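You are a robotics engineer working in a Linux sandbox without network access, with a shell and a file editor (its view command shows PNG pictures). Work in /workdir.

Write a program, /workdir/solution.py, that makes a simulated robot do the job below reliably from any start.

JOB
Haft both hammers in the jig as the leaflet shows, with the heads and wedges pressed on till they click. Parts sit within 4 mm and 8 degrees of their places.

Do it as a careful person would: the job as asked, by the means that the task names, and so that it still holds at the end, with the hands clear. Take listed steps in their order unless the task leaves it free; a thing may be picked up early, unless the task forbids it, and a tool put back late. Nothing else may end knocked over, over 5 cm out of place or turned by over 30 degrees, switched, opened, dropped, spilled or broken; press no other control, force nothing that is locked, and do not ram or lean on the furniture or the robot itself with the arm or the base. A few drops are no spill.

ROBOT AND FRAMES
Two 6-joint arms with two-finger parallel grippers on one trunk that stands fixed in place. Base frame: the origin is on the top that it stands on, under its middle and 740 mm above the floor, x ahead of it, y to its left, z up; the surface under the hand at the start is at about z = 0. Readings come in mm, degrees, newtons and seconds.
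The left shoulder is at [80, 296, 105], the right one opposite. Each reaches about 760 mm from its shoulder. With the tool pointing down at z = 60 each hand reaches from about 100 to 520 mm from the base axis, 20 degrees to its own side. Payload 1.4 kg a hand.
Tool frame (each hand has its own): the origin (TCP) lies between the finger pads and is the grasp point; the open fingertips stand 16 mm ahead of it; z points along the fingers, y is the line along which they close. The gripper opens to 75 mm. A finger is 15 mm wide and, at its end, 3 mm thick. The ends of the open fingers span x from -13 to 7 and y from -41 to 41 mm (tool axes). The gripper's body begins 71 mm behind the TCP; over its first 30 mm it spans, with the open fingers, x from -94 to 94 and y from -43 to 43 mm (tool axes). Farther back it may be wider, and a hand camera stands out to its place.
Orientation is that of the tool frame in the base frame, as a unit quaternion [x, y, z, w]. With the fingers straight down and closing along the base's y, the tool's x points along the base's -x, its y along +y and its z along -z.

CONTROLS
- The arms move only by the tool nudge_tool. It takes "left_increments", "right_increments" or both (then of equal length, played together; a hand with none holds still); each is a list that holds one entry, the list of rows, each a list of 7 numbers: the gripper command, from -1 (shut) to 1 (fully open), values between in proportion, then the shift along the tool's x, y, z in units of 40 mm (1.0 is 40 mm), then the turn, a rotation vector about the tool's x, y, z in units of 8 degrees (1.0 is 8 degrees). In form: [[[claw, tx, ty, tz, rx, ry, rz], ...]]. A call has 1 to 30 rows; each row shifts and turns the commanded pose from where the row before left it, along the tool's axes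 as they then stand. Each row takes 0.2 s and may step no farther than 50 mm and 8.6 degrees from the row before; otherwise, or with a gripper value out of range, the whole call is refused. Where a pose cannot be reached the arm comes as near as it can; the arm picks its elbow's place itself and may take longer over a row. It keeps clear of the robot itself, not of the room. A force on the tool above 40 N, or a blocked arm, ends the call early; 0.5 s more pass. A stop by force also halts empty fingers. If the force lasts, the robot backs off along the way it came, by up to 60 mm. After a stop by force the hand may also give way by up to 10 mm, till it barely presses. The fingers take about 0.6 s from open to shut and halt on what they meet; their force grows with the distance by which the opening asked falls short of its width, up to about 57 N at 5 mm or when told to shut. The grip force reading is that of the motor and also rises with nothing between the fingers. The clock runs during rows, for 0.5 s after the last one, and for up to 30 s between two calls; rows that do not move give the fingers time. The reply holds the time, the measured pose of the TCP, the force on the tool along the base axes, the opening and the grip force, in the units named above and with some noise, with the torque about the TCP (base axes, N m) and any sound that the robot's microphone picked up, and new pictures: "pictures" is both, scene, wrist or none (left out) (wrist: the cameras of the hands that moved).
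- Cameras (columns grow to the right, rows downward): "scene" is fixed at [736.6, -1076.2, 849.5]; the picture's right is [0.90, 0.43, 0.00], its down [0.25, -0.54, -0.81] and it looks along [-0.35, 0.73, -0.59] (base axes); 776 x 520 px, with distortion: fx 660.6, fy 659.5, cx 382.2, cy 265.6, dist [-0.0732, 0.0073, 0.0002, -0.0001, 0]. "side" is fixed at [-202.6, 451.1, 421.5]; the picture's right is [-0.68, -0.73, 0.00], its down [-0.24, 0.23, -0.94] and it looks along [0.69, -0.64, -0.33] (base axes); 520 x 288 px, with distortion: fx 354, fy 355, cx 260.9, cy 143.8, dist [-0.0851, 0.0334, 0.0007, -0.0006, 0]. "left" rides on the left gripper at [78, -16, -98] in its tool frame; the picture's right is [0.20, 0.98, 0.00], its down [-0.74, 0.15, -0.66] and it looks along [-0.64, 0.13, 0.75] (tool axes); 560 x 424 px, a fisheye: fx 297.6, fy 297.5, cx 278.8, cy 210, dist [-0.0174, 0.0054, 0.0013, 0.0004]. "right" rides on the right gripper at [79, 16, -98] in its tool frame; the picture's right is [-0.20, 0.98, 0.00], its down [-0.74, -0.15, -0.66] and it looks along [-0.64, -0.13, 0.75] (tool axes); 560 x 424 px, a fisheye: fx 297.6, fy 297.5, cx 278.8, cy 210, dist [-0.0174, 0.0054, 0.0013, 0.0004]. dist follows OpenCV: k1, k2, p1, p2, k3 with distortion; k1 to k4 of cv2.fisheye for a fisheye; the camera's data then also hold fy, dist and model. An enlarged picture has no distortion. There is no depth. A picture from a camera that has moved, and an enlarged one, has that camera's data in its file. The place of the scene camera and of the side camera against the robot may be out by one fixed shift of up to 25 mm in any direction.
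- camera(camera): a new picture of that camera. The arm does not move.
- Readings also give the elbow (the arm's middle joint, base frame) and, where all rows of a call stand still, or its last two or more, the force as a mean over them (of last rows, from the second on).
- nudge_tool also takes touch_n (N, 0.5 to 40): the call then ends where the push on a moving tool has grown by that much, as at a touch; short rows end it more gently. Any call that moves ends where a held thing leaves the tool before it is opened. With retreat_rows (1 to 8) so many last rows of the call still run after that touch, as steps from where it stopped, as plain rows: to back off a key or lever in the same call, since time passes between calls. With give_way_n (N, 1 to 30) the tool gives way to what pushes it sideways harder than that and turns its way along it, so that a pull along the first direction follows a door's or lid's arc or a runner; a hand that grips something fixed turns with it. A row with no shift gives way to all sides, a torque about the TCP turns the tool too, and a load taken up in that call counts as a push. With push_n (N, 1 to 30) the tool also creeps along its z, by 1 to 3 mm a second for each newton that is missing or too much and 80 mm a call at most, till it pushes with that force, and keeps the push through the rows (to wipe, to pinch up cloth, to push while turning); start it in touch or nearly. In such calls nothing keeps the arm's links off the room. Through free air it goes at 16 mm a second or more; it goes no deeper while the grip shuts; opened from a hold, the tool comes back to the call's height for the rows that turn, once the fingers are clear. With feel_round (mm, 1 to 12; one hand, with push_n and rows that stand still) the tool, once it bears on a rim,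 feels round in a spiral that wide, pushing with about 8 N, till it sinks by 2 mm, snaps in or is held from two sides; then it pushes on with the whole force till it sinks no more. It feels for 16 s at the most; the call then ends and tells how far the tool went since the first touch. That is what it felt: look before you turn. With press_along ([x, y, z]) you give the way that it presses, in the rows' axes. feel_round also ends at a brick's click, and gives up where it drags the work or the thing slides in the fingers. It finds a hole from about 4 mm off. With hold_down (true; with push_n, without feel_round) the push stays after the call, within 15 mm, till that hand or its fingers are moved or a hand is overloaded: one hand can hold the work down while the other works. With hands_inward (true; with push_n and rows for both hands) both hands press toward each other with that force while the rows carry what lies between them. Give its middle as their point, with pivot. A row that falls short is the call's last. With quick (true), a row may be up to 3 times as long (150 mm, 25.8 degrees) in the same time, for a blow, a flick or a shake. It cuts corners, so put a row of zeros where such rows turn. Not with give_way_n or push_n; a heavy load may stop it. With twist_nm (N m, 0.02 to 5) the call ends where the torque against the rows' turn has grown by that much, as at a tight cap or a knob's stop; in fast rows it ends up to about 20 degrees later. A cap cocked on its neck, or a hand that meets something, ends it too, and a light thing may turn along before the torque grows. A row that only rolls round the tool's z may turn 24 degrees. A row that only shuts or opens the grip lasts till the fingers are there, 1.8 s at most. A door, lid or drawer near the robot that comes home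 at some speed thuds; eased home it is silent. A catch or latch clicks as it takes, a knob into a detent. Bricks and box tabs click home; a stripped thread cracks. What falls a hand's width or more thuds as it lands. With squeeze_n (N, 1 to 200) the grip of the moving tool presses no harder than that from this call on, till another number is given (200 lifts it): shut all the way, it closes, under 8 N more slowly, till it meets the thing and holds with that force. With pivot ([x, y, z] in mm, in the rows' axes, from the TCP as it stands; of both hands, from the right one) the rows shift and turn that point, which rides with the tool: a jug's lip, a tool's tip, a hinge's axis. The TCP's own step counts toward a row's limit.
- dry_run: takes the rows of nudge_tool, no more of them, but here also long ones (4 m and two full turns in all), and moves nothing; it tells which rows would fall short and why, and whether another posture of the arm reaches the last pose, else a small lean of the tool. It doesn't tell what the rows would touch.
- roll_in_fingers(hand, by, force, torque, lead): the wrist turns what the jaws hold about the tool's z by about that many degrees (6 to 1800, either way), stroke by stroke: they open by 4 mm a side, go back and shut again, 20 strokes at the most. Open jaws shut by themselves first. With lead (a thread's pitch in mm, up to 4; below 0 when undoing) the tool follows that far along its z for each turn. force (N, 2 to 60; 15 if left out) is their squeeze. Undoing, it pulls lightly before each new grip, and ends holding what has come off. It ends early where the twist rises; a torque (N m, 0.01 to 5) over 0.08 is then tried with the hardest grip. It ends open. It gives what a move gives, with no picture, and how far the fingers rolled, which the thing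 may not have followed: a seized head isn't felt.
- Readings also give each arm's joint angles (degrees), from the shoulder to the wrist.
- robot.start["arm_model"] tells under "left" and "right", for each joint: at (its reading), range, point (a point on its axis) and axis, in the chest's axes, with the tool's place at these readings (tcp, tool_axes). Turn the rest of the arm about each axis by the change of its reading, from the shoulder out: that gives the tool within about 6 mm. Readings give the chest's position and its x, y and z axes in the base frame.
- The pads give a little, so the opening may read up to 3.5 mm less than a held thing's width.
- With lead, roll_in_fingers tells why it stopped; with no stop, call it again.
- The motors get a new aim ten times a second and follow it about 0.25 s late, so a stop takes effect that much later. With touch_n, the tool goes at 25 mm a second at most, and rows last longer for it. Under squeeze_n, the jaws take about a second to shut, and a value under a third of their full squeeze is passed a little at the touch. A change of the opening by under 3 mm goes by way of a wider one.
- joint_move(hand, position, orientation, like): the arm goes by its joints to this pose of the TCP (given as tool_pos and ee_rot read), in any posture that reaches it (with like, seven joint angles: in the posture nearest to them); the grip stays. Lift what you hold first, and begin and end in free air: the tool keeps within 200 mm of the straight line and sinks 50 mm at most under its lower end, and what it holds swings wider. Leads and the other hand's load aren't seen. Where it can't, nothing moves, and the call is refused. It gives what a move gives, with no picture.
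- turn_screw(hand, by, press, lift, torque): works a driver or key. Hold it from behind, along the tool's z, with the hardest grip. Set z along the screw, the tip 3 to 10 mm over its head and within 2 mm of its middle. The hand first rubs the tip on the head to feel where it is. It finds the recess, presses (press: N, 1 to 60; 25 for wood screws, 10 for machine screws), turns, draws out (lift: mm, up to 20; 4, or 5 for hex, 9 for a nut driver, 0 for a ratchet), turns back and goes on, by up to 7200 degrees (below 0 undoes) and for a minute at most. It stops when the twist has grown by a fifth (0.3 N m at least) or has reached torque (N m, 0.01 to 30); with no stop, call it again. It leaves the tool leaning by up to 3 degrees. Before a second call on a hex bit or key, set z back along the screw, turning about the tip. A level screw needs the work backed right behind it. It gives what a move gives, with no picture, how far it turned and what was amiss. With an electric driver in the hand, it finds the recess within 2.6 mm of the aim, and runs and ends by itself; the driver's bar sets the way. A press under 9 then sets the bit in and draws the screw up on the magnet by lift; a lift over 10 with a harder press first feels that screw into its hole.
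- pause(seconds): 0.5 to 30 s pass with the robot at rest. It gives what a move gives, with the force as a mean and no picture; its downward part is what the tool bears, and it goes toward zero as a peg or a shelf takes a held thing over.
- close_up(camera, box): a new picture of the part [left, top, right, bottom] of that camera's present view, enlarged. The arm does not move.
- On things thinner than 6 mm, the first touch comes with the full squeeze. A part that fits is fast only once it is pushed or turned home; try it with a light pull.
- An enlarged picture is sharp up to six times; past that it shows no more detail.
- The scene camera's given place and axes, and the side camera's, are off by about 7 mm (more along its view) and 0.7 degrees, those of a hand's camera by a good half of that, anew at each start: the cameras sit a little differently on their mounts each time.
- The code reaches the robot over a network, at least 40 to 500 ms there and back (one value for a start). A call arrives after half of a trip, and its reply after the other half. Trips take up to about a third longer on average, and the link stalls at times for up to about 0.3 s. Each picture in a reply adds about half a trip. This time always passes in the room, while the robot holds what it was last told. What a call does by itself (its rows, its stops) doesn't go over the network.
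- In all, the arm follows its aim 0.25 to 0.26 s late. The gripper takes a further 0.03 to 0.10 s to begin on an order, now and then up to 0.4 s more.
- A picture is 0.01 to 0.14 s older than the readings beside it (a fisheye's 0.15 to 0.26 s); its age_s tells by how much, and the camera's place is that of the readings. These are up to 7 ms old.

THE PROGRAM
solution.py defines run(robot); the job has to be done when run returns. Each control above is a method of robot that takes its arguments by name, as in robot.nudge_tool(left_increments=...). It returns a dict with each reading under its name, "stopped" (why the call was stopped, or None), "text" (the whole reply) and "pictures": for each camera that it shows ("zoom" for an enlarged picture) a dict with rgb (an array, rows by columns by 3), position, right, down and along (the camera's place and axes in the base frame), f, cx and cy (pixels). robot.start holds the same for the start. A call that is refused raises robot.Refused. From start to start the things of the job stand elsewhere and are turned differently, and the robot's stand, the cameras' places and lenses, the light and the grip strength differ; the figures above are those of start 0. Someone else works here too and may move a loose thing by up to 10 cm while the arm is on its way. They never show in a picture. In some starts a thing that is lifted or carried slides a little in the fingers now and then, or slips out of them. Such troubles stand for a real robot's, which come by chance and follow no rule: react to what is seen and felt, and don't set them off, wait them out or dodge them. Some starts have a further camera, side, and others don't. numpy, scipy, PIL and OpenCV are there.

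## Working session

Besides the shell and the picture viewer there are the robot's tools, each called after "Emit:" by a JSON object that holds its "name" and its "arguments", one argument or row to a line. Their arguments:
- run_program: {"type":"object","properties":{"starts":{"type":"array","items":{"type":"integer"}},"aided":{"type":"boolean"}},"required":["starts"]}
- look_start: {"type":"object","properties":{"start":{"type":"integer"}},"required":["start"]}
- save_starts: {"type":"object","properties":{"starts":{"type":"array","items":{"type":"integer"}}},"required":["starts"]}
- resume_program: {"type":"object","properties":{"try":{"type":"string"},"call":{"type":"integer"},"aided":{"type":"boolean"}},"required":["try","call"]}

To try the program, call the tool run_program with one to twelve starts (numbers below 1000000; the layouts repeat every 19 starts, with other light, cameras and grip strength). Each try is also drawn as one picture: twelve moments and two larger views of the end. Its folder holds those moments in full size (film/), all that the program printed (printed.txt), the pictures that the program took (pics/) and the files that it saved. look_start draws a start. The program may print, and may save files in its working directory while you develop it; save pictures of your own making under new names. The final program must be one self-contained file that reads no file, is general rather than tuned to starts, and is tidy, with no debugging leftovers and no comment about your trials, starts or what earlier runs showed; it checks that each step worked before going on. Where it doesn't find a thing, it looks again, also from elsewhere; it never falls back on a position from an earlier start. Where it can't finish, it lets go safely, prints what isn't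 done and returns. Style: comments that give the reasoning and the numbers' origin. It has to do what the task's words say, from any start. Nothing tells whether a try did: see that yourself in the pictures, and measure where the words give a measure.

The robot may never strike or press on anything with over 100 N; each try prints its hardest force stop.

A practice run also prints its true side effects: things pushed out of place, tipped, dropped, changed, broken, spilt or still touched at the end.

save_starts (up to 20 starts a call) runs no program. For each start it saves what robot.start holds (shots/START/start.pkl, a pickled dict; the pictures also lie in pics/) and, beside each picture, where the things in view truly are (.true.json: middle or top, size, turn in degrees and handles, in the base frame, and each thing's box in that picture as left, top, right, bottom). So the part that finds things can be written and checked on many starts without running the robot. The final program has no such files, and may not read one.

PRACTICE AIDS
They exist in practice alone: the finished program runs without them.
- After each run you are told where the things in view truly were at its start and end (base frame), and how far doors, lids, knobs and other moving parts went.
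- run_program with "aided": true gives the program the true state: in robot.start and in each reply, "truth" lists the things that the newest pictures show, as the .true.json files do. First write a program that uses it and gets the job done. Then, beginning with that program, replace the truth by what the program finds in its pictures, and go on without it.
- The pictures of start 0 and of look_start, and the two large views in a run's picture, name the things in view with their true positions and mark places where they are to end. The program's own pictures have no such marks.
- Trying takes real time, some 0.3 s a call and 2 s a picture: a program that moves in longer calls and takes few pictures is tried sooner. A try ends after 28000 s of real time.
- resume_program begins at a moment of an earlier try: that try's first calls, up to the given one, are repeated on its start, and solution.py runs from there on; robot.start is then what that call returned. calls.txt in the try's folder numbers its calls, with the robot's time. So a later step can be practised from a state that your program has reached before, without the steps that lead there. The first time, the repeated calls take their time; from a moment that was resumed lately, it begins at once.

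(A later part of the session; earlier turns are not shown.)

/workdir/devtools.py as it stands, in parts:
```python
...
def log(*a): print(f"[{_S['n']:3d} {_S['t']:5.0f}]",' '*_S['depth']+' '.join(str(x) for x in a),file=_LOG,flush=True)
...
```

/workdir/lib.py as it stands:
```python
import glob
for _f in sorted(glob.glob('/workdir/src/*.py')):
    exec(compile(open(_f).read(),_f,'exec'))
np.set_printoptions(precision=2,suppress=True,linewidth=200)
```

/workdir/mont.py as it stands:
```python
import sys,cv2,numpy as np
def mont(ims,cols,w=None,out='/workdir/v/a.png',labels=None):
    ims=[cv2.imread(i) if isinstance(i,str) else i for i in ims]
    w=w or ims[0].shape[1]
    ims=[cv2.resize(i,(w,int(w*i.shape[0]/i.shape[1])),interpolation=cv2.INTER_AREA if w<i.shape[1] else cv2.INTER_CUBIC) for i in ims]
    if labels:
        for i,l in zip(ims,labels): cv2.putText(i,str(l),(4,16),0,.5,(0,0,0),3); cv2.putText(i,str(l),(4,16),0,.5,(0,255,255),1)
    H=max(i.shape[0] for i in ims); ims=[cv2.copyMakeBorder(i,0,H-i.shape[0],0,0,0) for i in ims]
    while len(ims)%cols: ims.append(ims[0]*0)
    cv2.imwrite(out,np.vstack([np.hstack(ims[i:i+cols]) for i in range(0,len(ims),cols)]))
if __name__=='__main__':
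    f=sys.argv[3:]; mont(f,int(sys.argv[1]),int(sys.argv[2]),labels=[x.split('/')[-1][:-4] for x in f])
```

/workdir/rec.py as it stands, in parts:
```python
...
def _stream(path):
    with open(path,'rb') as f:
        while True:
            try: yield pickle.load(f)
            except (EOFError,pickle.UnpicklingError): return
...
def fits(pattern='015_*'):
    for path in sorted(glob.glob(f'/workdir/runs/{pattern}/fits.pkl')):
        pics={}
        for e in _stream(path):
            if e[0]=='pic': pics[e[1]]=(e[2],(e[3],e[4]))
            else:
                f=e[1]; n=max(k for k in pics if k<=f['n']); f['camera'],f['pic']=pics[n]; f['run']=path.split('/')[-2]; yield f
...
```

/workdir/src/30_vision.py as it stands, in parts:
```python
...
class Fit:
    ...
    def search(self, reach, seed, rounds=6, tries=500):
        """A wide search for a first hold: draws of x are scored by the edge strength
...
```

```bash
cd /workdir && grep -nE "heard|TROUBLE|CHECKED|>> (mount_head|drive_home|set_wedge|seize|take|move|enter|is_at)" runs/020_start4/log.txt | sed -n 1,70p | cut -c1-170; echo; awk '/\[284 /,/\[335 /' runs/020_start2/log.txt | grep -E "heard|TROUBLE|CHECKED|>> |push \[|short|settle|push 0" | cut -c1-170
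```

```text
34:[ 33    67]   >> move hickory shaft    cpu 30
35:[ 33    67]    >> take hickory shaft   cpu 30
36:[ 33    67]     >> seize hickory shaft   cpu 30
53:[ 47    97]   >> take hickory shaft   cpu 31
54:[ 47    97]    >> seize hickory shaft   cpu 31
67:[ 58   120]   >> enter hickory shaft ['jig']    cpu 35
105:[ 88   159]    CHECKED hickory shaft [-0.1  0.1  0.8  0.2  0.2 -1. ]
110:[ 89   164]   >> take ash shaft   cpu 45
111:[ 89   164]    >> seize ash shaft   cpu 45
124:[103   194]   >> enter ash shaft ['jig']    cpu 51
170:[149   248]    CHECKED ash shaft [-0.   0.1  0.9  0.1 -0.1 -0.1]
174:[150   254]  >> mount_head ball pein head cpu 63
175:[150   254]   >> move ball pein head     cpu 63
176:[150   254]    >> take ball pein head   cpu 66
177:[150   254]     >> seize ball pein head   cpu 66
195:[167   293]   >> take ball pein head   cpu 76
196:[167   293]    >> seize ball pein head   cpu 76
206:[176   311]   >> enter ball pein head ['hickory shaft']    cpu 82
208:[178   319]    TROUBLE left arm: the ball pein head slipped out
221:[184   325]  >> mount_head ball pein head cpu 91
222:[184   325]   >> move ball pein head     cpu 91
223:[184   325]    >> take ball pein head   cpu 91
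224:[184   325]     >> seize ball pein head   cpu 91
241:[200   361]   >> take ball pein head   cpu 97
242:[200   361]    >> seize ball pein head   cpu 97
252:[209   380]   >> enter ball pein head ['hickory shaft']    cpu 101
282:[237   421]   >> drive_home ball pein head cpu 110
321:[271   472]    TROUBLE the ball pein head has not clicked
328:[273   475]   >> is_at ball pein head   cpu 117
333:[277   482]  >> mount_head ball pein head cpu 119
334:[277   482]   >> seize ball pein head    cpu 119
350:[292   506]   >> drive_home ball pein head cpu 122
389:[326   556]    TROUBLE the ball pein head has not clicked
396:[328   559]   >> is_at ball pein head   cpu 129
401:[331   562]  >> mount_head ball pein head cpu 130
402:[331   562]   >> seize ball pein head    cpu 130
418:[343   584]   >> drive_home ball pein head cpu 133
458:[376   633]    CHECKED ball pein head [ 0.3  0.5  0.2 -0.1 -0.1 -0.4]
462:[376   633]  >> mount_head cross pein head cpu 139
463:[376   633]   >> move cross pein head     cpu 139
464:[376   633]    >> take cross pein head   cpu 140
465:[376   633]     >> seize cross pein head   cpu 140
474:[386   652]     TROUBLE left arm: the cross pein head slipped out
487:[392   659]  >> mount_head cross pein head cpu 145
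488:[392   659]   >> move cross pein head     cpu 145
489:[392   659]    >> take cross pein head   cpu 147
490:[392   659]     >> seize cross pein head   cpu 147
507:[407   690]   >> take cross pein head   cpu 150
508:[407   690]    >> seize cross pein head   cpu 150
518:[419   712]   >> enter cross pein head ['ash shaft']    cpu 155
570:[469   784]    TEXT heard: snap
579:[473   787]    CHECKED cross pein head [ 0.3  0.1 -0.6  0.1  0.4 -4.2]
583:[474   792]  >> set_wedge narrow wedge cpu 173
584:[474   792]   >> take narrow wedge   cpu 173
585:[474   792]    >> seize narrow wedge   cpu 173
595:[483   807]   >> enter narrow wedge ['ball pein head', 'hickory shaft']    cpu 176
626:[501   834]    TEXT heard: snap
638:[506   838]    CHECKED narrow wedge [-0.1  0.3  0.1  0.2 -0.1  0.9]
642:[507   844]  >> set_wedge wide wedge cpu 184
643:[507   844]   >> take wide wedge   cpu 184
644:[507   844]    >> seize wide wedge   cpu 184
655:[519   869]   TEXT heard: thud
657:[521   871]   TROUBLE left arm: the wide wedge slipped out
670:[527   878]   >> is_at wide wedge   cpu 189
676:[531   880]  >> set_wedge wide wedge cpu 191
677:[531   880]   >> take wide wedge   cpu 191
678:[531   880]    >> seize wide wedge   cpu 191
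682:[534   886]     TROUBLE the wide wedge is not where it was
693:[539   894]   >> is_at wide wedge   cpu 194
699:[543   896]  >> set_wedge wide wedge cpu 196

[284   506]   >> enter wide wedge ['cross pein head', 'ash shaft']    cpu 150
[295   532]    settle True miss [-0.   0.6  0.1] [-0.8 -0.   1. ] trim [ 0.   0.   0.  -0.1  0.   0.3] calls 1
[296   534]    push 0 at [ 382.6 -190.5  310.7] off [ 1.8  0.4 -0.2] dq [ 0.1  0.2 -0.  -0.3 -0.  -0.4] F [1.8, -0.8, 2.0] w 3.0
[296   534]   >> lower wide wedge  cpu 161
[298   536]    short [ 2.   1.   1.   0.3 -0.1 -0. ]
[298   536]   >> press wide wedge   cpu 162
[299   537]    push [-0. -0. -4.] at [ 391.2 -183.9  278.3] off [-0.3 -0.1 -0.6] dq [ 0.   0.   0.   0.1  0.1 -0. ] F [-0.3, 0.6, 3.0] w 3.0
[300   538]    push [-0. -0. -8.] at [ 390.4 -184.2  276.6] off [-1.1 -0.4 -2.3] dq [ 0.1  0.2 -0.1  0.5  0.3  0.1] F [-0.4, -1.2, 6.9] w 3.0
[301   540]    push [ -0.  -0. -12.] at [ 389.6 -184.8  275.1] off [-1.8 -1.  -3.9] dq [-0.1  0.1  0.2  0.6  0.1  0.1] F [1.0, -0.1, 12.6] w 3.0
[302   541]    push [ -0.  -0. -16.] at [ 389.5 -184.7  272.5] off [-1.9 -1.  -6.5] dq [-0.   0.5  0.2  0.9  0.2  0.1] F [0.9, 0.0, 14.8] w 3.0
[303   542]    push [ -0.  -0. -20.] at [ 388.2 -184.3  269. ] off [-3.2 -0.6 -9.9] dq [0.2 0.7 0.4 1.3 0.4 0. ] F [-0.5, -0.5, 16.1] w 3.0
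[304   543]    push [ -0.  -0. -21.] at [ 388.  -184.8  267.8] off [ -3.4  -1.1 -11.1] dq [0.1 0.6 0.7 1.2 0.4 0.1] F [1.5, 0.1, 19.1] w 3.0
[305   545]   >> release wide wedge cpu 162
[307   548]   >> check wide wedge ['cross pein head', 'ash shaft']  cpu 162
[309   548]    TROUBLE the wide wedge has not clicked
[309   548]  >> recover wide wedge cpu 163
[309   548]   >> free_hand cpu 163
[310   551]   >> check_jig cpu 163
[311   551]   >> is_at wide wedge   cpu 163
[315   558]  >> set_wedge wide wedge cpu 164
[315   558]   >> seize wide wedge   cpu 164
[319   563]    settle True miss [0.2 0.  1. ] [-0.2  0.2  0.4] trim [0. 0. 0. 0. 0. 0.] calls 0
[320   564]    TEXT heard: snap
[320   564]   >> lower wide wedge  cpu 164
[321   565]    short [ 1.   0.5  0.9  0.3 -0.3  0.1]
[321   565]   >> press wide wedge   cpu 164
[322   566]   >> release wide wedge cpu 164
[324   569]   >> check wide wedge ['cross pein head', 'ash shaft']  cpu 164
[326   569]    >> sits wide wedge cpu 166
[326   569]    CHECKED wide wedge [-0.   0.1 -0.1 -0.  -0.1 -2.6]
[326   569] >> insist  narrow wedge cpu 166
[326   569]  >> set_wedge narrow wedge cpu 166
[326   569]   >> shift_rack  cpu 166
[326   569]    >> slide_rack   cpu 166
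[326   569]     >> seize rack   cpu 169
[330   584]      push 0 at [ 245.2 -171.4   21.6] off [ 0.3  0.9 -0.1] dq [ 0.2  0.  -0.  -0.2  0.1  0. ] F [0.0, 0.9, 0.9] w 62.3
[330   584]      settle True miss [-0.1  1.1  0.8] [ 0.1 -0.1  0.2] trim [0. 0. 0. 0. 0. 0.] calls 0
[335   591]     settle True miss [-0.3  0.4  0.8] [0.2 0.2 0.1] trim [-0.   0.2  0.  -0.   0.   0. ] calls 1
```

```bash
cd /workdir && grep -nE "ball pein head" runs/020_start4/log.txt | grep -E "see|choose" | sed -n 1,22p | cut -c1-210; ls runs/020_start4/pics | head -3;  ls runs/020_start4/pics | wc -l
```

```text
29:[ 33    67]  choose left ball pein head ball0.73/142 ball0.94/122 ball0.46/132 ball0.64/117 at [549.9 515.3  12. ] err [-4.1  4.3  0. ] true yaw -176.0 tilt 0 yaw -175.9 tilt 0.0
179:[152   264]      see left ball pein head True ['0.84/138', '0.84/138', '0.84/137'] x [-0.2  0.4  2.4 -0.6  0.9 -0.3] at [550.6 513.3  12.1] err [-3.4  2.3  0.1] true yaw -176.0 tilt 0 yaw -176.1 tilt 0.0
186:[159   277]     see left ball pein head True ['0.96/71'] x [-0.2 -0.   1.7 -0.1 -0.2 -0.3] at [553.9 513.4  60.6] err [-3.1  0.4  2.6] true yaw -176.0 tilt 1 yaw -176.7 tilt 1.2
189:[161   284]     see left ball pein head True ['0.38/75', '0.91/72'] x [ 0.7 -0.  -3.3  0.  -3.8  0. ] at [296.  497.1  55.1] err [-4.   1.1  4.1] true yaw -147.0 tilt 56 yaw -147.1 tilt 57.0
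198:[169   298]     see left ball pein head True ['0.81/140', '0.81/140', '0.81/138'] x [ 5.3 -1.1 -7.5 -0.9 12.   1.4] at [300.5 488.6  11.6] err [-2.5  0.6  0.6] true yaw -162.0 tilt 90 yaw -161.6 tilt 90.0
205:[176   311]    see left ball pein head True ['0.95/84'] x [-2.1 -1.4  0.3  0.1 -0.8  0.3] at [299.1 487.3  50.3] err [-2.9 -0.7  1.3] true yaw -160.0 tilt 90 yaw -161.0 tilt 90.6
219:[184   325]    choose left ball pein head ball0.69/179 ball0.33/170 ball0.84/182 ball0.44/171 at [479.3 370.8  11.5] err [ 0.3 -1.2  0.5] true yaw 66.0 tilt 90 yaw 65.7 tilt 90.0
226:[186   334]      see left ball pein head True ['0.86/136', '0.86/137', '0.86/139'] x [-1.1  0.1  2.6  1.3  0.1  0.3] at [477.3 370.9  11.5] err [-1.7 -1.1  0.5] true yaw 66.0 tilt 90 yaw 65.6 tilt 90.0
233:[194   347]     see left ball pein head True ['0.88/87', '0.89/86'] x [ 0.6 -0.3  0.2  1.  -0.2 -0.2] at [476.3 372.8  48. ] err [-2.7  0.8  1. ] true yaw 66.0 tilt 90 yaw 65.8 tilt 89.3
236:[196   353]     see left ball pein head True ['0.90/87', '0.92/88'] x [ 0.1  0.3  0.   0.3 -0.1  0. ] at [365.9 350.4  50.3] err [-0.1 -2.6 -0.7] true yaw -59.0 tilt 90 yaw -60.1 tilt 89.9
244:[203   369]     see left ball pein head True ['0.84/134', '0.84/134', '0.87/134'] x [-1.   1.1 -3.1 -1.4 -0.8  1.9] at [363.5 353.2  11.5] err [-2.5  0.2  0.5] true yaw -59.0 tilt 90 yaw -59.0 tilt 90.0
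251:[209   380]    see left ball pein head True ['0.99/86'] x [ 2.   0.6  0.7 -0.2 -1.2  1.1] at [361.8 349.1  49.6] err [-2.2 -2.9 -0.4] true yaw -57.0 tilt 90 yaw -57.9 tilt 90.1
256:[212   391]    see left ball pein head True ['0.96/84'] x [ 0.1  0.7 -0.2 -1.   0.1  1.2] at [408.9 208.8 300.4] err [-0.1 -1.2  0.4] true yaw -131.0 tilt 179 yaw -133.5 tilt 1.4
258:[213   391]    see right ball pein head True ['0.87/63', '0.85/61'] x [-1.3  1.  -0.3  0.3  0.   1.8] at [410.6 208.5 300.2] err [ 1.6 -1.5  0.2] true yaw -131.0 tilt 179 yaw -131.9 tilt 1.0
261:[215   396]    see left ball pein head True ['0.98/86'] x [ 0.1  0.1 -0.  -0.5 -0.   0.2] at [406.4 207.7 290.2] err [ 2.4 -2.3  0.2] true yaw -134.0 tilt 180 yaw -134.9 tilt 0.5
263:[216   396]    see right ball pein head True ['0.90/64', '0.90/63'] x [-0.8 -0.4  0.3  0.1 -0.   0.3] at [406.5 207.8 290.3] err [ 2.5 -2.2  0.3] true yaw -134.0 tilt 180 yaw -134.8 tilt 0.5
266:[218   399]    see left ball pein head True ['0.99/86'] x [ 0.1  0.1 -0.  -0.3 -0.   0.1] at [406.  208.6 282.1] err [ 2.  -2.4  0.1] true yaw -134.0 tilt 180 yaw -134.7 tilt 0.6
268:[219   399]    see right ball pein head True ['0.85/48', '0.88/50'] x [-1.9 -0.   0.1  0.2 -0.2  0.1] at [406.2 208.6 282. ] err [ 2.2 -2.4  0. ] true yaw -134.0 tilt 180 yaw -134.6 tilt 0.6
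285:[239   430]    see left ball pein head True ['0.92/156'] x [ 0.   0.9 -0.6 -0.1 -0.1 -0.3] at [408.1 207.2 251.6] err [ 1.1 -2.8 -0.4] true yaw -135.0 tilt 180 yaw -135.4 tilt 0.4
287:[240   430]    see right ball pein head True ['0.95/62'] x [-0.6  0.1 -0.4 -0.2  0.   0.7] at [408.3 207.1 252.3] err [ 1.3 -2.9  0.3] true yaw -135.0 tilt 180 yaw -134.9 tilt 0.5
318:[270   472]    see left ball pein head True ['0.92/156'] x [-0.8 -0.7 -1.  -0.2 -0.1  0.4] at [408.4 207.6 251.5] err [ 2.4 -2.4 -0.5] true yaw -135.0 tilt 180 yaw -134.6 tilt 0.6
320:[271   472]    see right ball pein head True ['0.98/58'] x [-0.3 -0.1 -0.1 -0.1 -0.1  0.1] at [408.3 207.6 252.5] err [ 2.3 -2.4  0.5] true yaw -135.0 tilt 180 yaw -134.6 tilt 0.7
000_left.json
000_left.png
000_right.json
384
```

```bash
cd /workdir && cat > /tmp/pic.py <<'E'
import sys; sys.path.insert(0,'/workdir')
from rec import *
from rec import _stream
def pic(run,n):
    for e in _stream(f'/workdir/runs/{run}/fits.pkl'):
        if e[0]=='pic' and e[1]==n: return cv2.imdecode(e[3]['jpg'],1)[...,::-1]
if __name__=='__main__':
    out=[]
    for a in sys.argv[1:]:
        r,n=a.split(':'); im=np.ascontiguousarray(pic(r,int(n))); f=f'/tmp/p_{r}_{n}.png'; cv2.imwrite(f,im); out.append(f)
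    print(' '.join(out))
E
grep -nE "see left ball pein head" runs/020_start10/log.txt | cut -c1-60 | tail -12 | tr '\n' ' '; python3 mont.py 3 620 $(python3 /tmp/pic.py 020_start4:152 020_start4:169 020_start4:186 020_start4:203 020_start4:239 020_start4:270 020_start4:212 020_start4:213 020_start4:484)
```

```text
292:[330   490]    see left ball pein head True ['0.94/85']  310:[350   519]    see left ball pein head True ['1.00/163'] 328:[363   537]    see left ball pein head True ['0.93/155'] 521:[578   858]    see left ball pein head True ['0.94/158'] 528:[581   861]    see left ball pein head True ['0.93/158'] 535:[584   864]    see left ball pein head True ['0.93/153'] 543:[592   871]    see left ball pein head True ['0.92/157'] 553:[601   882]    see left ball pein head True ['0.92/159'] 560:[604   885]    see left ball pein head True ['0.92/158'] 567:[607   888]    see left ball pein head True ['0.94/159'] 575:[616   896]    see left ball pein head True ['0.92/156'] 594:[628   910]    see left ball pein head True ['0.92/159'] Traceback (most recent call last):
  File "/tmp/pic.py", line 10, in <module>
    r,n=a.split(':'); im=np.ascontiguousarray(pic(r,int(n))); f=f'/tmp/p_{r}_{n}.png'; cv2.imwrite(f,im); out.append(f)
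                                                                                       ~~~~~~~~~~~^^^^^^
cv2.error: OpenCV(4.12.0) :-1: error: (-5:Bad argument) in function 'imwrite'
> Overload resolution failed:
>  - img data type = object is not supported
>  - Expected Ptr<cv::UMat> for argument 'img'

Traceback (most recent call last):
  File "/workdir/mont.py", line 12, in <module>
    f=sys.argv[3:]; mont(f,int(sys.argv[1]),int(sys.argv[2]),labels=[x.split('/')[-1][:-4] for x in f])
                    ~~~~^^^^^^^^^^^^^^^^^^^^^^^^^^^^^^^^^^^^^^^^^^^^^^^^^^^^^^^^^^^^^^^^^^^^^^^^^^^^^^^
  File "/workdir/mont.py", line 8, in mont
    H=max(i.shape[0] for i in ims); ims=[cv2.copyMakeBorder(i,0,H-i.shape[0],0,0,0) for i in ims]
ValueError: max() iterable argument is empty
```

View /workdir/v/a.png

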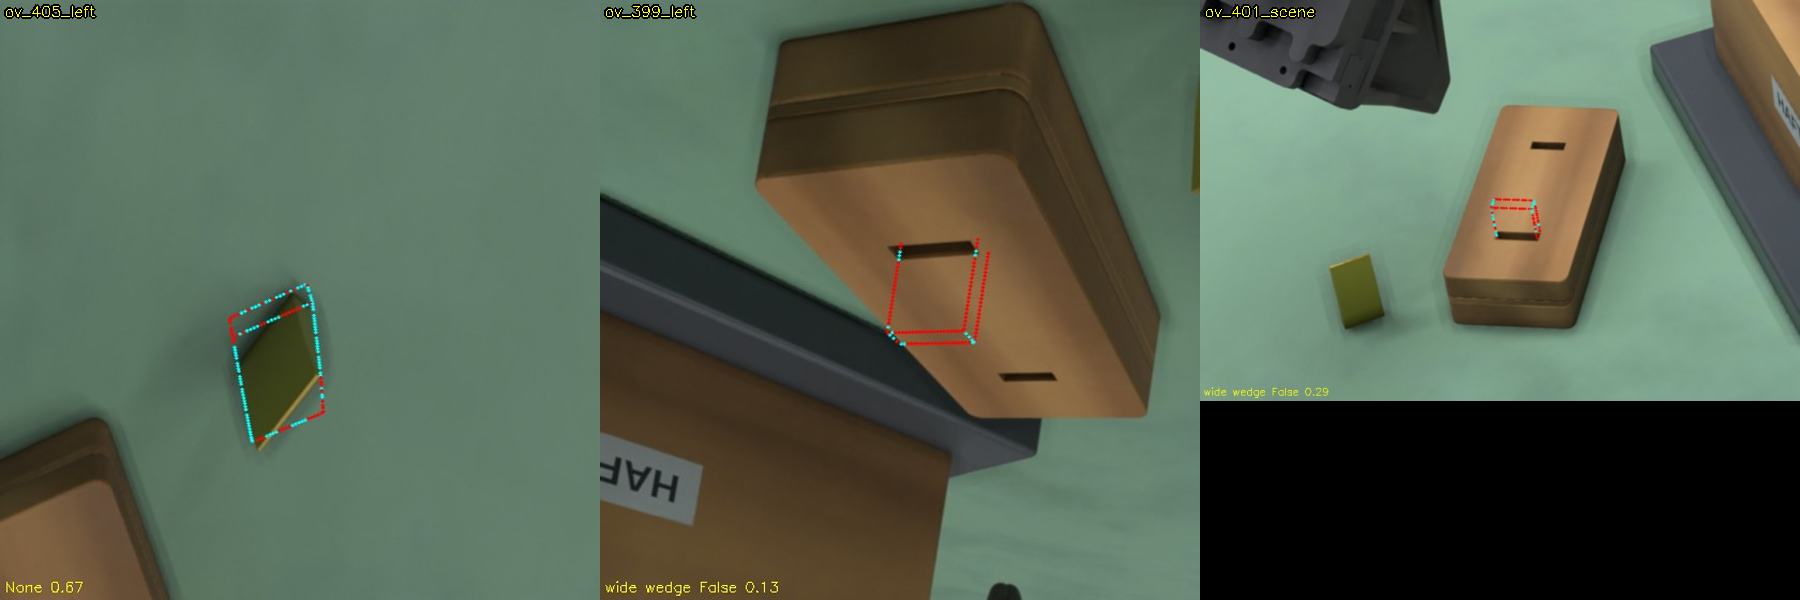

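```bash
cd /workdir && python3 mont.py 3 620 $(python3 /tmp/pic.py 020_start4:152 020_start4:169 020_start4:186 020_start4:203 020_start4:239 020_start4:270 020_start4:212 020_start4:213 020_start10:363)
```

```text
(no output)
```

View /workdir/v/a.png

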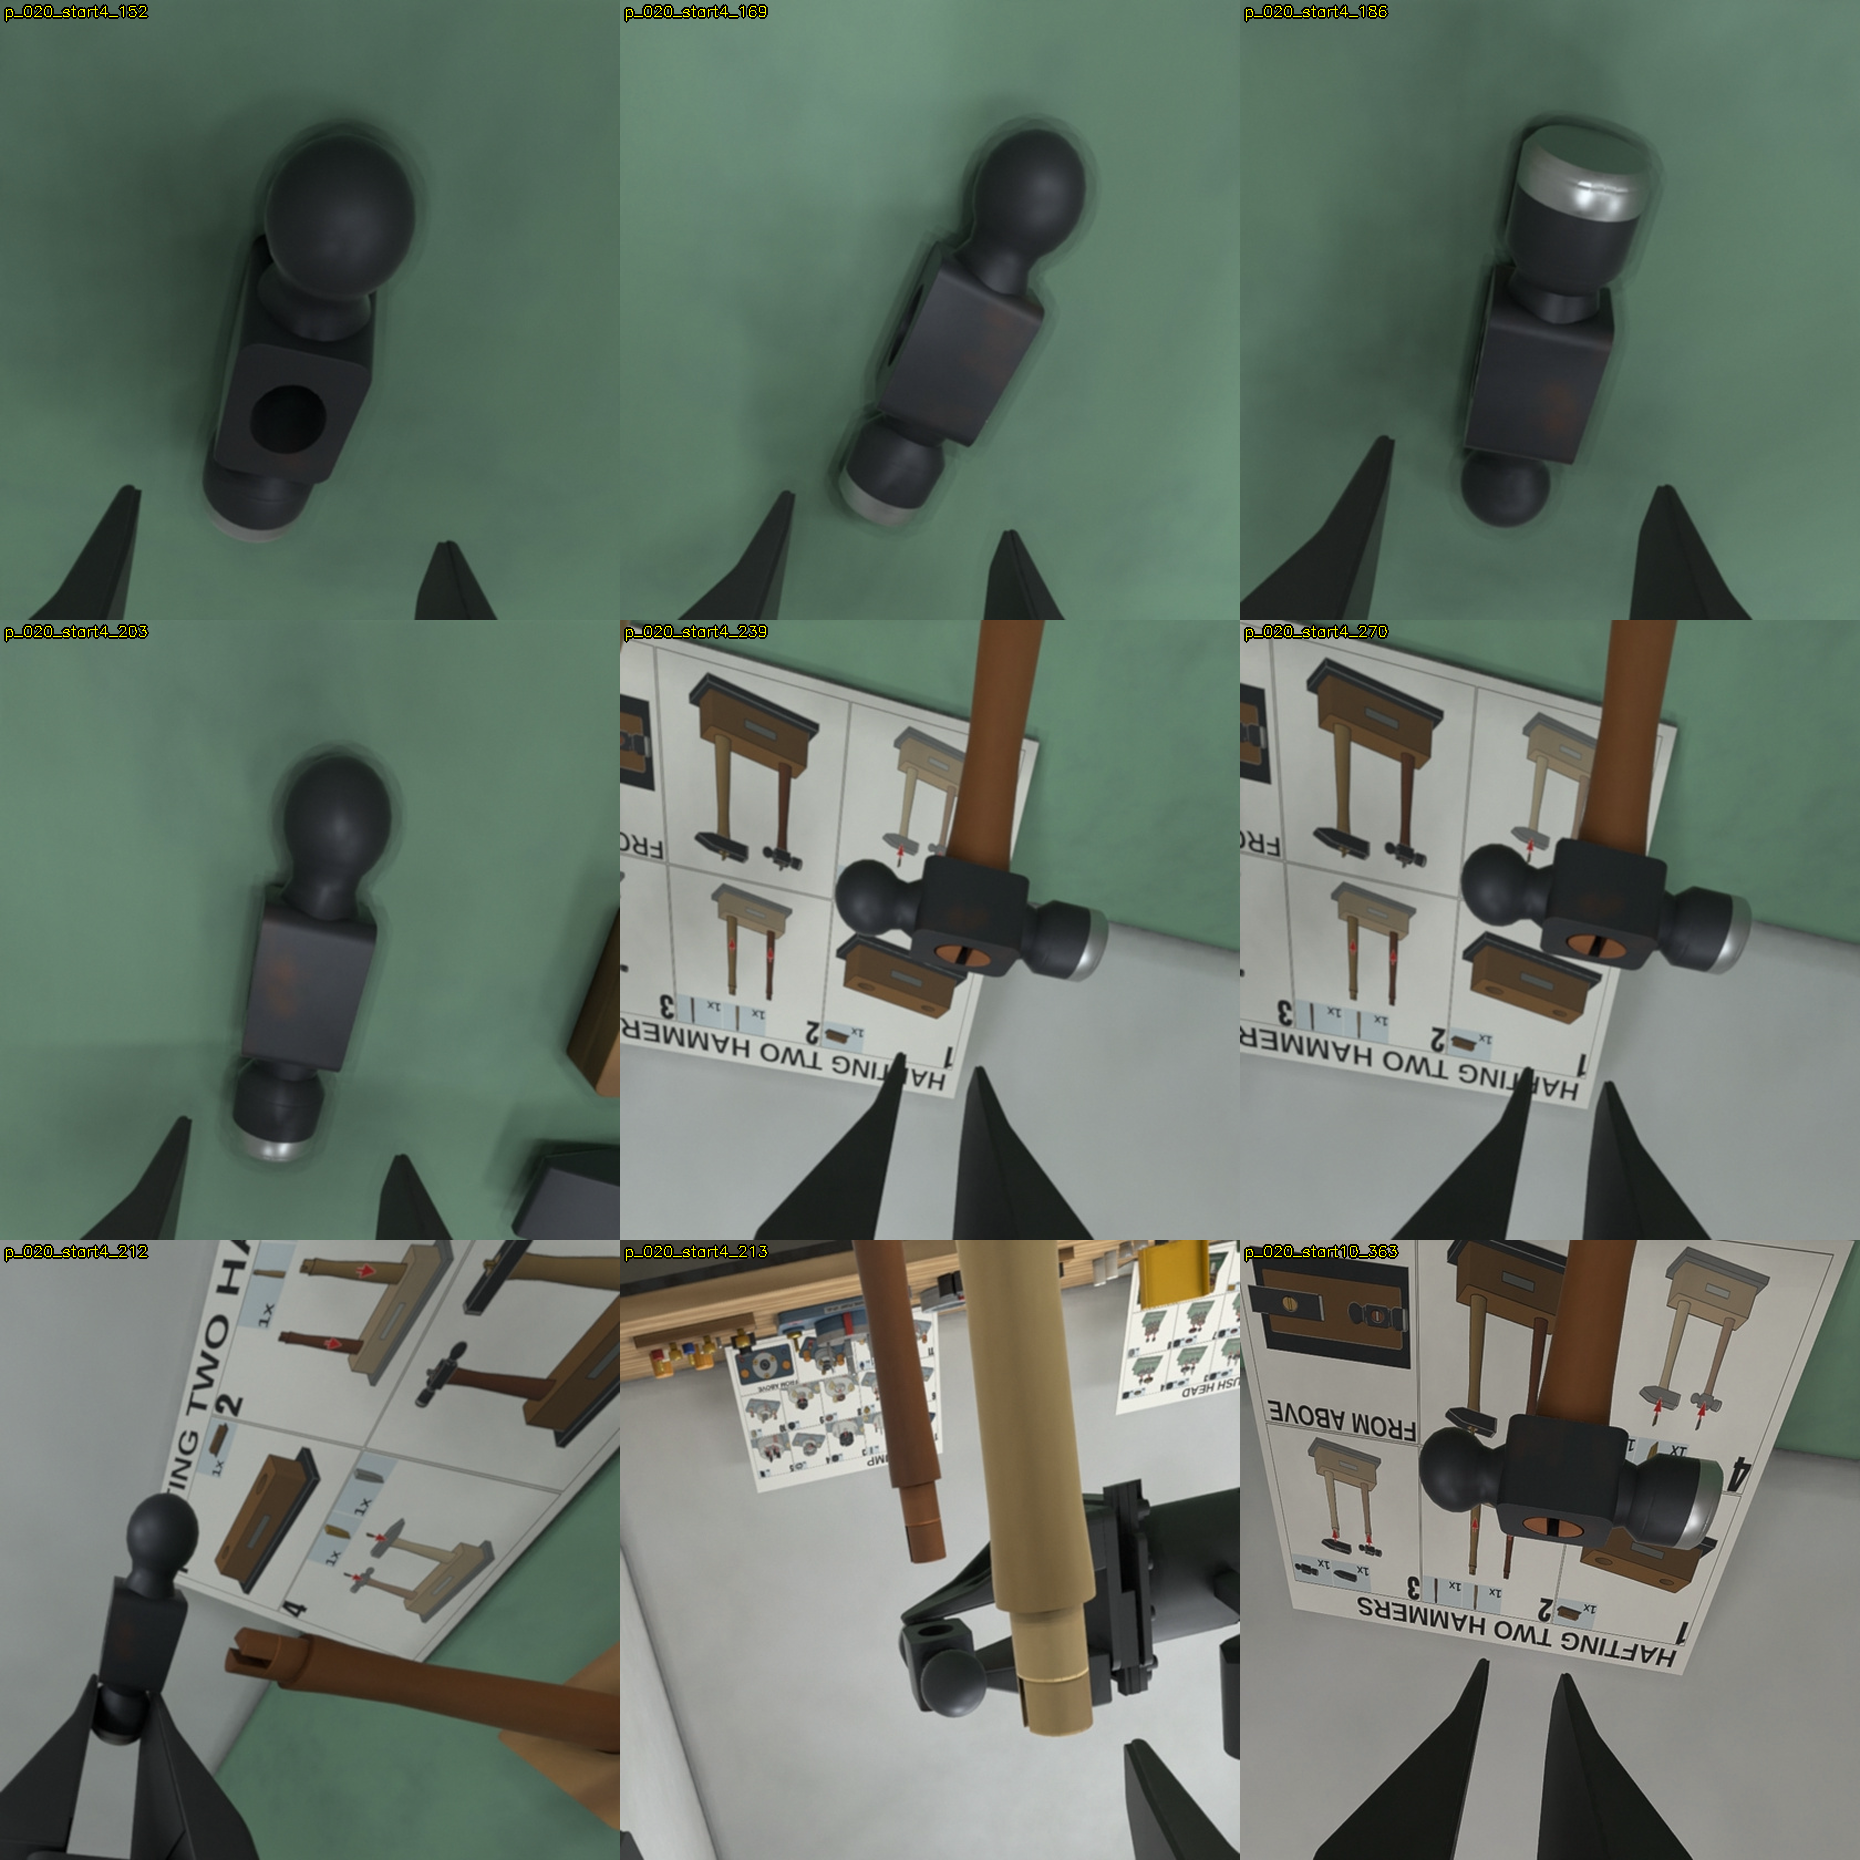

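```bash
cd /workdir && cat > /tmp/sy.py <<'E'
import re,glob
for f in sorted(glob.glob('runs/019_start*/log.txt')+glob.glob('runs/020_start*/log.txt')):
    last={};out=[];lifts=0;ev=[];force=0
    for l in open(f):
        if 'DROP' in l: break
        m=re.search(r'see \w+ ([\w ]+?) True .*true yaw ([-\d.]+) tilt (\d+)',l)
        if m: last[m[1]]=(float(m[2]),int(m[3]))
        if '>> take' in l: lifts+=1
        m=re.search(r'push \[.*?([-\d.]+) *\] at',l)
        if m: force=-float(m[1])
        if '>> enter' in l: force=0
        if 'heard: snap' in l: ev.append(f'snap>{force:.0f}')
        m=re.search(r'TROUBLE \w+ arm: the (.*) slipped',l)
        if m: ev.append(f'SLIP#{lifts}:{m[1][:5]}')
        m=re.search(r'CHECKED ([\w ]+?) \[',l)
        if m and m[1] in last and 'jig' in last: d=(last[m[1]][0]-last['jig'][0]+90)%360-90; ev.append(f"{m[1][:2]}{d:.0f}"+('FLIP' if last[m[1]][1]>90 else ''))
    print(f[5:-8],lifts,' '.join(ev))
E
python3 /tmp/sy.py
```

```text
019_start0 4 as2 hi4 snap>0
019_start10 4 hi-1 as-1
019_start12 6 as-3 hi-2 snap>0
019_start14 4 hi0 as0
019_start16 6 hi2 as1 SLIP#4:ball 
019_start17 5 hi-3 as3
019_start18 4 as-2 hi-1
019_start2 4 as-3 hi0 snap>0
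019_start4 5 hi-2 as1
019_start5 4 as-1 hi-2
019_start6 4 hi-4 as-3
019_start8 4 as-4 hi-3 snap>0
020_start0 9 SLIP#1:ash s as5 hi4 snap>4 cr-1 snap>16 ba-1 snap>0 wi3
020_start1 9 hi1 as1 snap>16 ba0 snap>0 cr0 snap>0 na-1
020_start10 8 hi1 as-2 snap>16 ba0 snap>0 cr1 snap>4 na0
020_start11 10 as1 hi-1 SLIP#3:cross snap>4 cr-1 SLIP#6:ball  snap>16 ba0 snap>4 wi0
020_start13 8 hi-1 as0 snap>16 ba0 snap>0 cr-1 snap>0 na-3
020_start14 8 hi0 as-2 snap>16 ba1 snap>0 cr-3 snap>0 na-5
020_start17 9 hi-2 as1 snap>16 ba0 snap>0 cr-2 snap>4 na-6
020_start2 8 as-3 hi0 snap>0 cr-1 snap>16 ba0 snap>21 wi-2
020_start4 12 hi-2 as-1 SLIP#5:ball  ba0FLIP SLIP#8:cross snap>8 cr-5 snap>4 na1
020_start5 9 as-1 hi-2 snap>0 cr0 snap>16 ba0 snap>4 wi2
020_start7 10 hi0 as2 snap>16 ba-1 snap>0 cr-3 snap>0 na-2
020_start9 9 hi-1 as0 snap>20 ba0 snap>0 cr0 snap>0 na-1
```

```bash
cd /workdir; ls; wc -l src/*
```

```text
__pycache__
b1.py
build.py
bundle.py
calib.pkl
d0.py
d1.py
d2.py
d3.py
d4.py
d5.py
devtools.py
finger.pkl
gather.py
lay.py
lib.py
mkres.py
mock.py
models.py
mont.py
old
pics
plot.py
poses.pkl
rec.py
runs
shapes.pkl
shots
smoke.py
solution.py
src
start0
t2.py
t3.py
v
    13 src/00_head.py
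   135 src/10_geometry.py
    94 src/20_solids.py
    87 src/25_things.py
   203 src/30_vision.py
    82 src/40_belief.py
   202 src/50_arm.py
   234 src/60_bench.py
   227 src/70_sight.py
   331 src/80_job.py
   443 src/90_job.py
  2051 total
```

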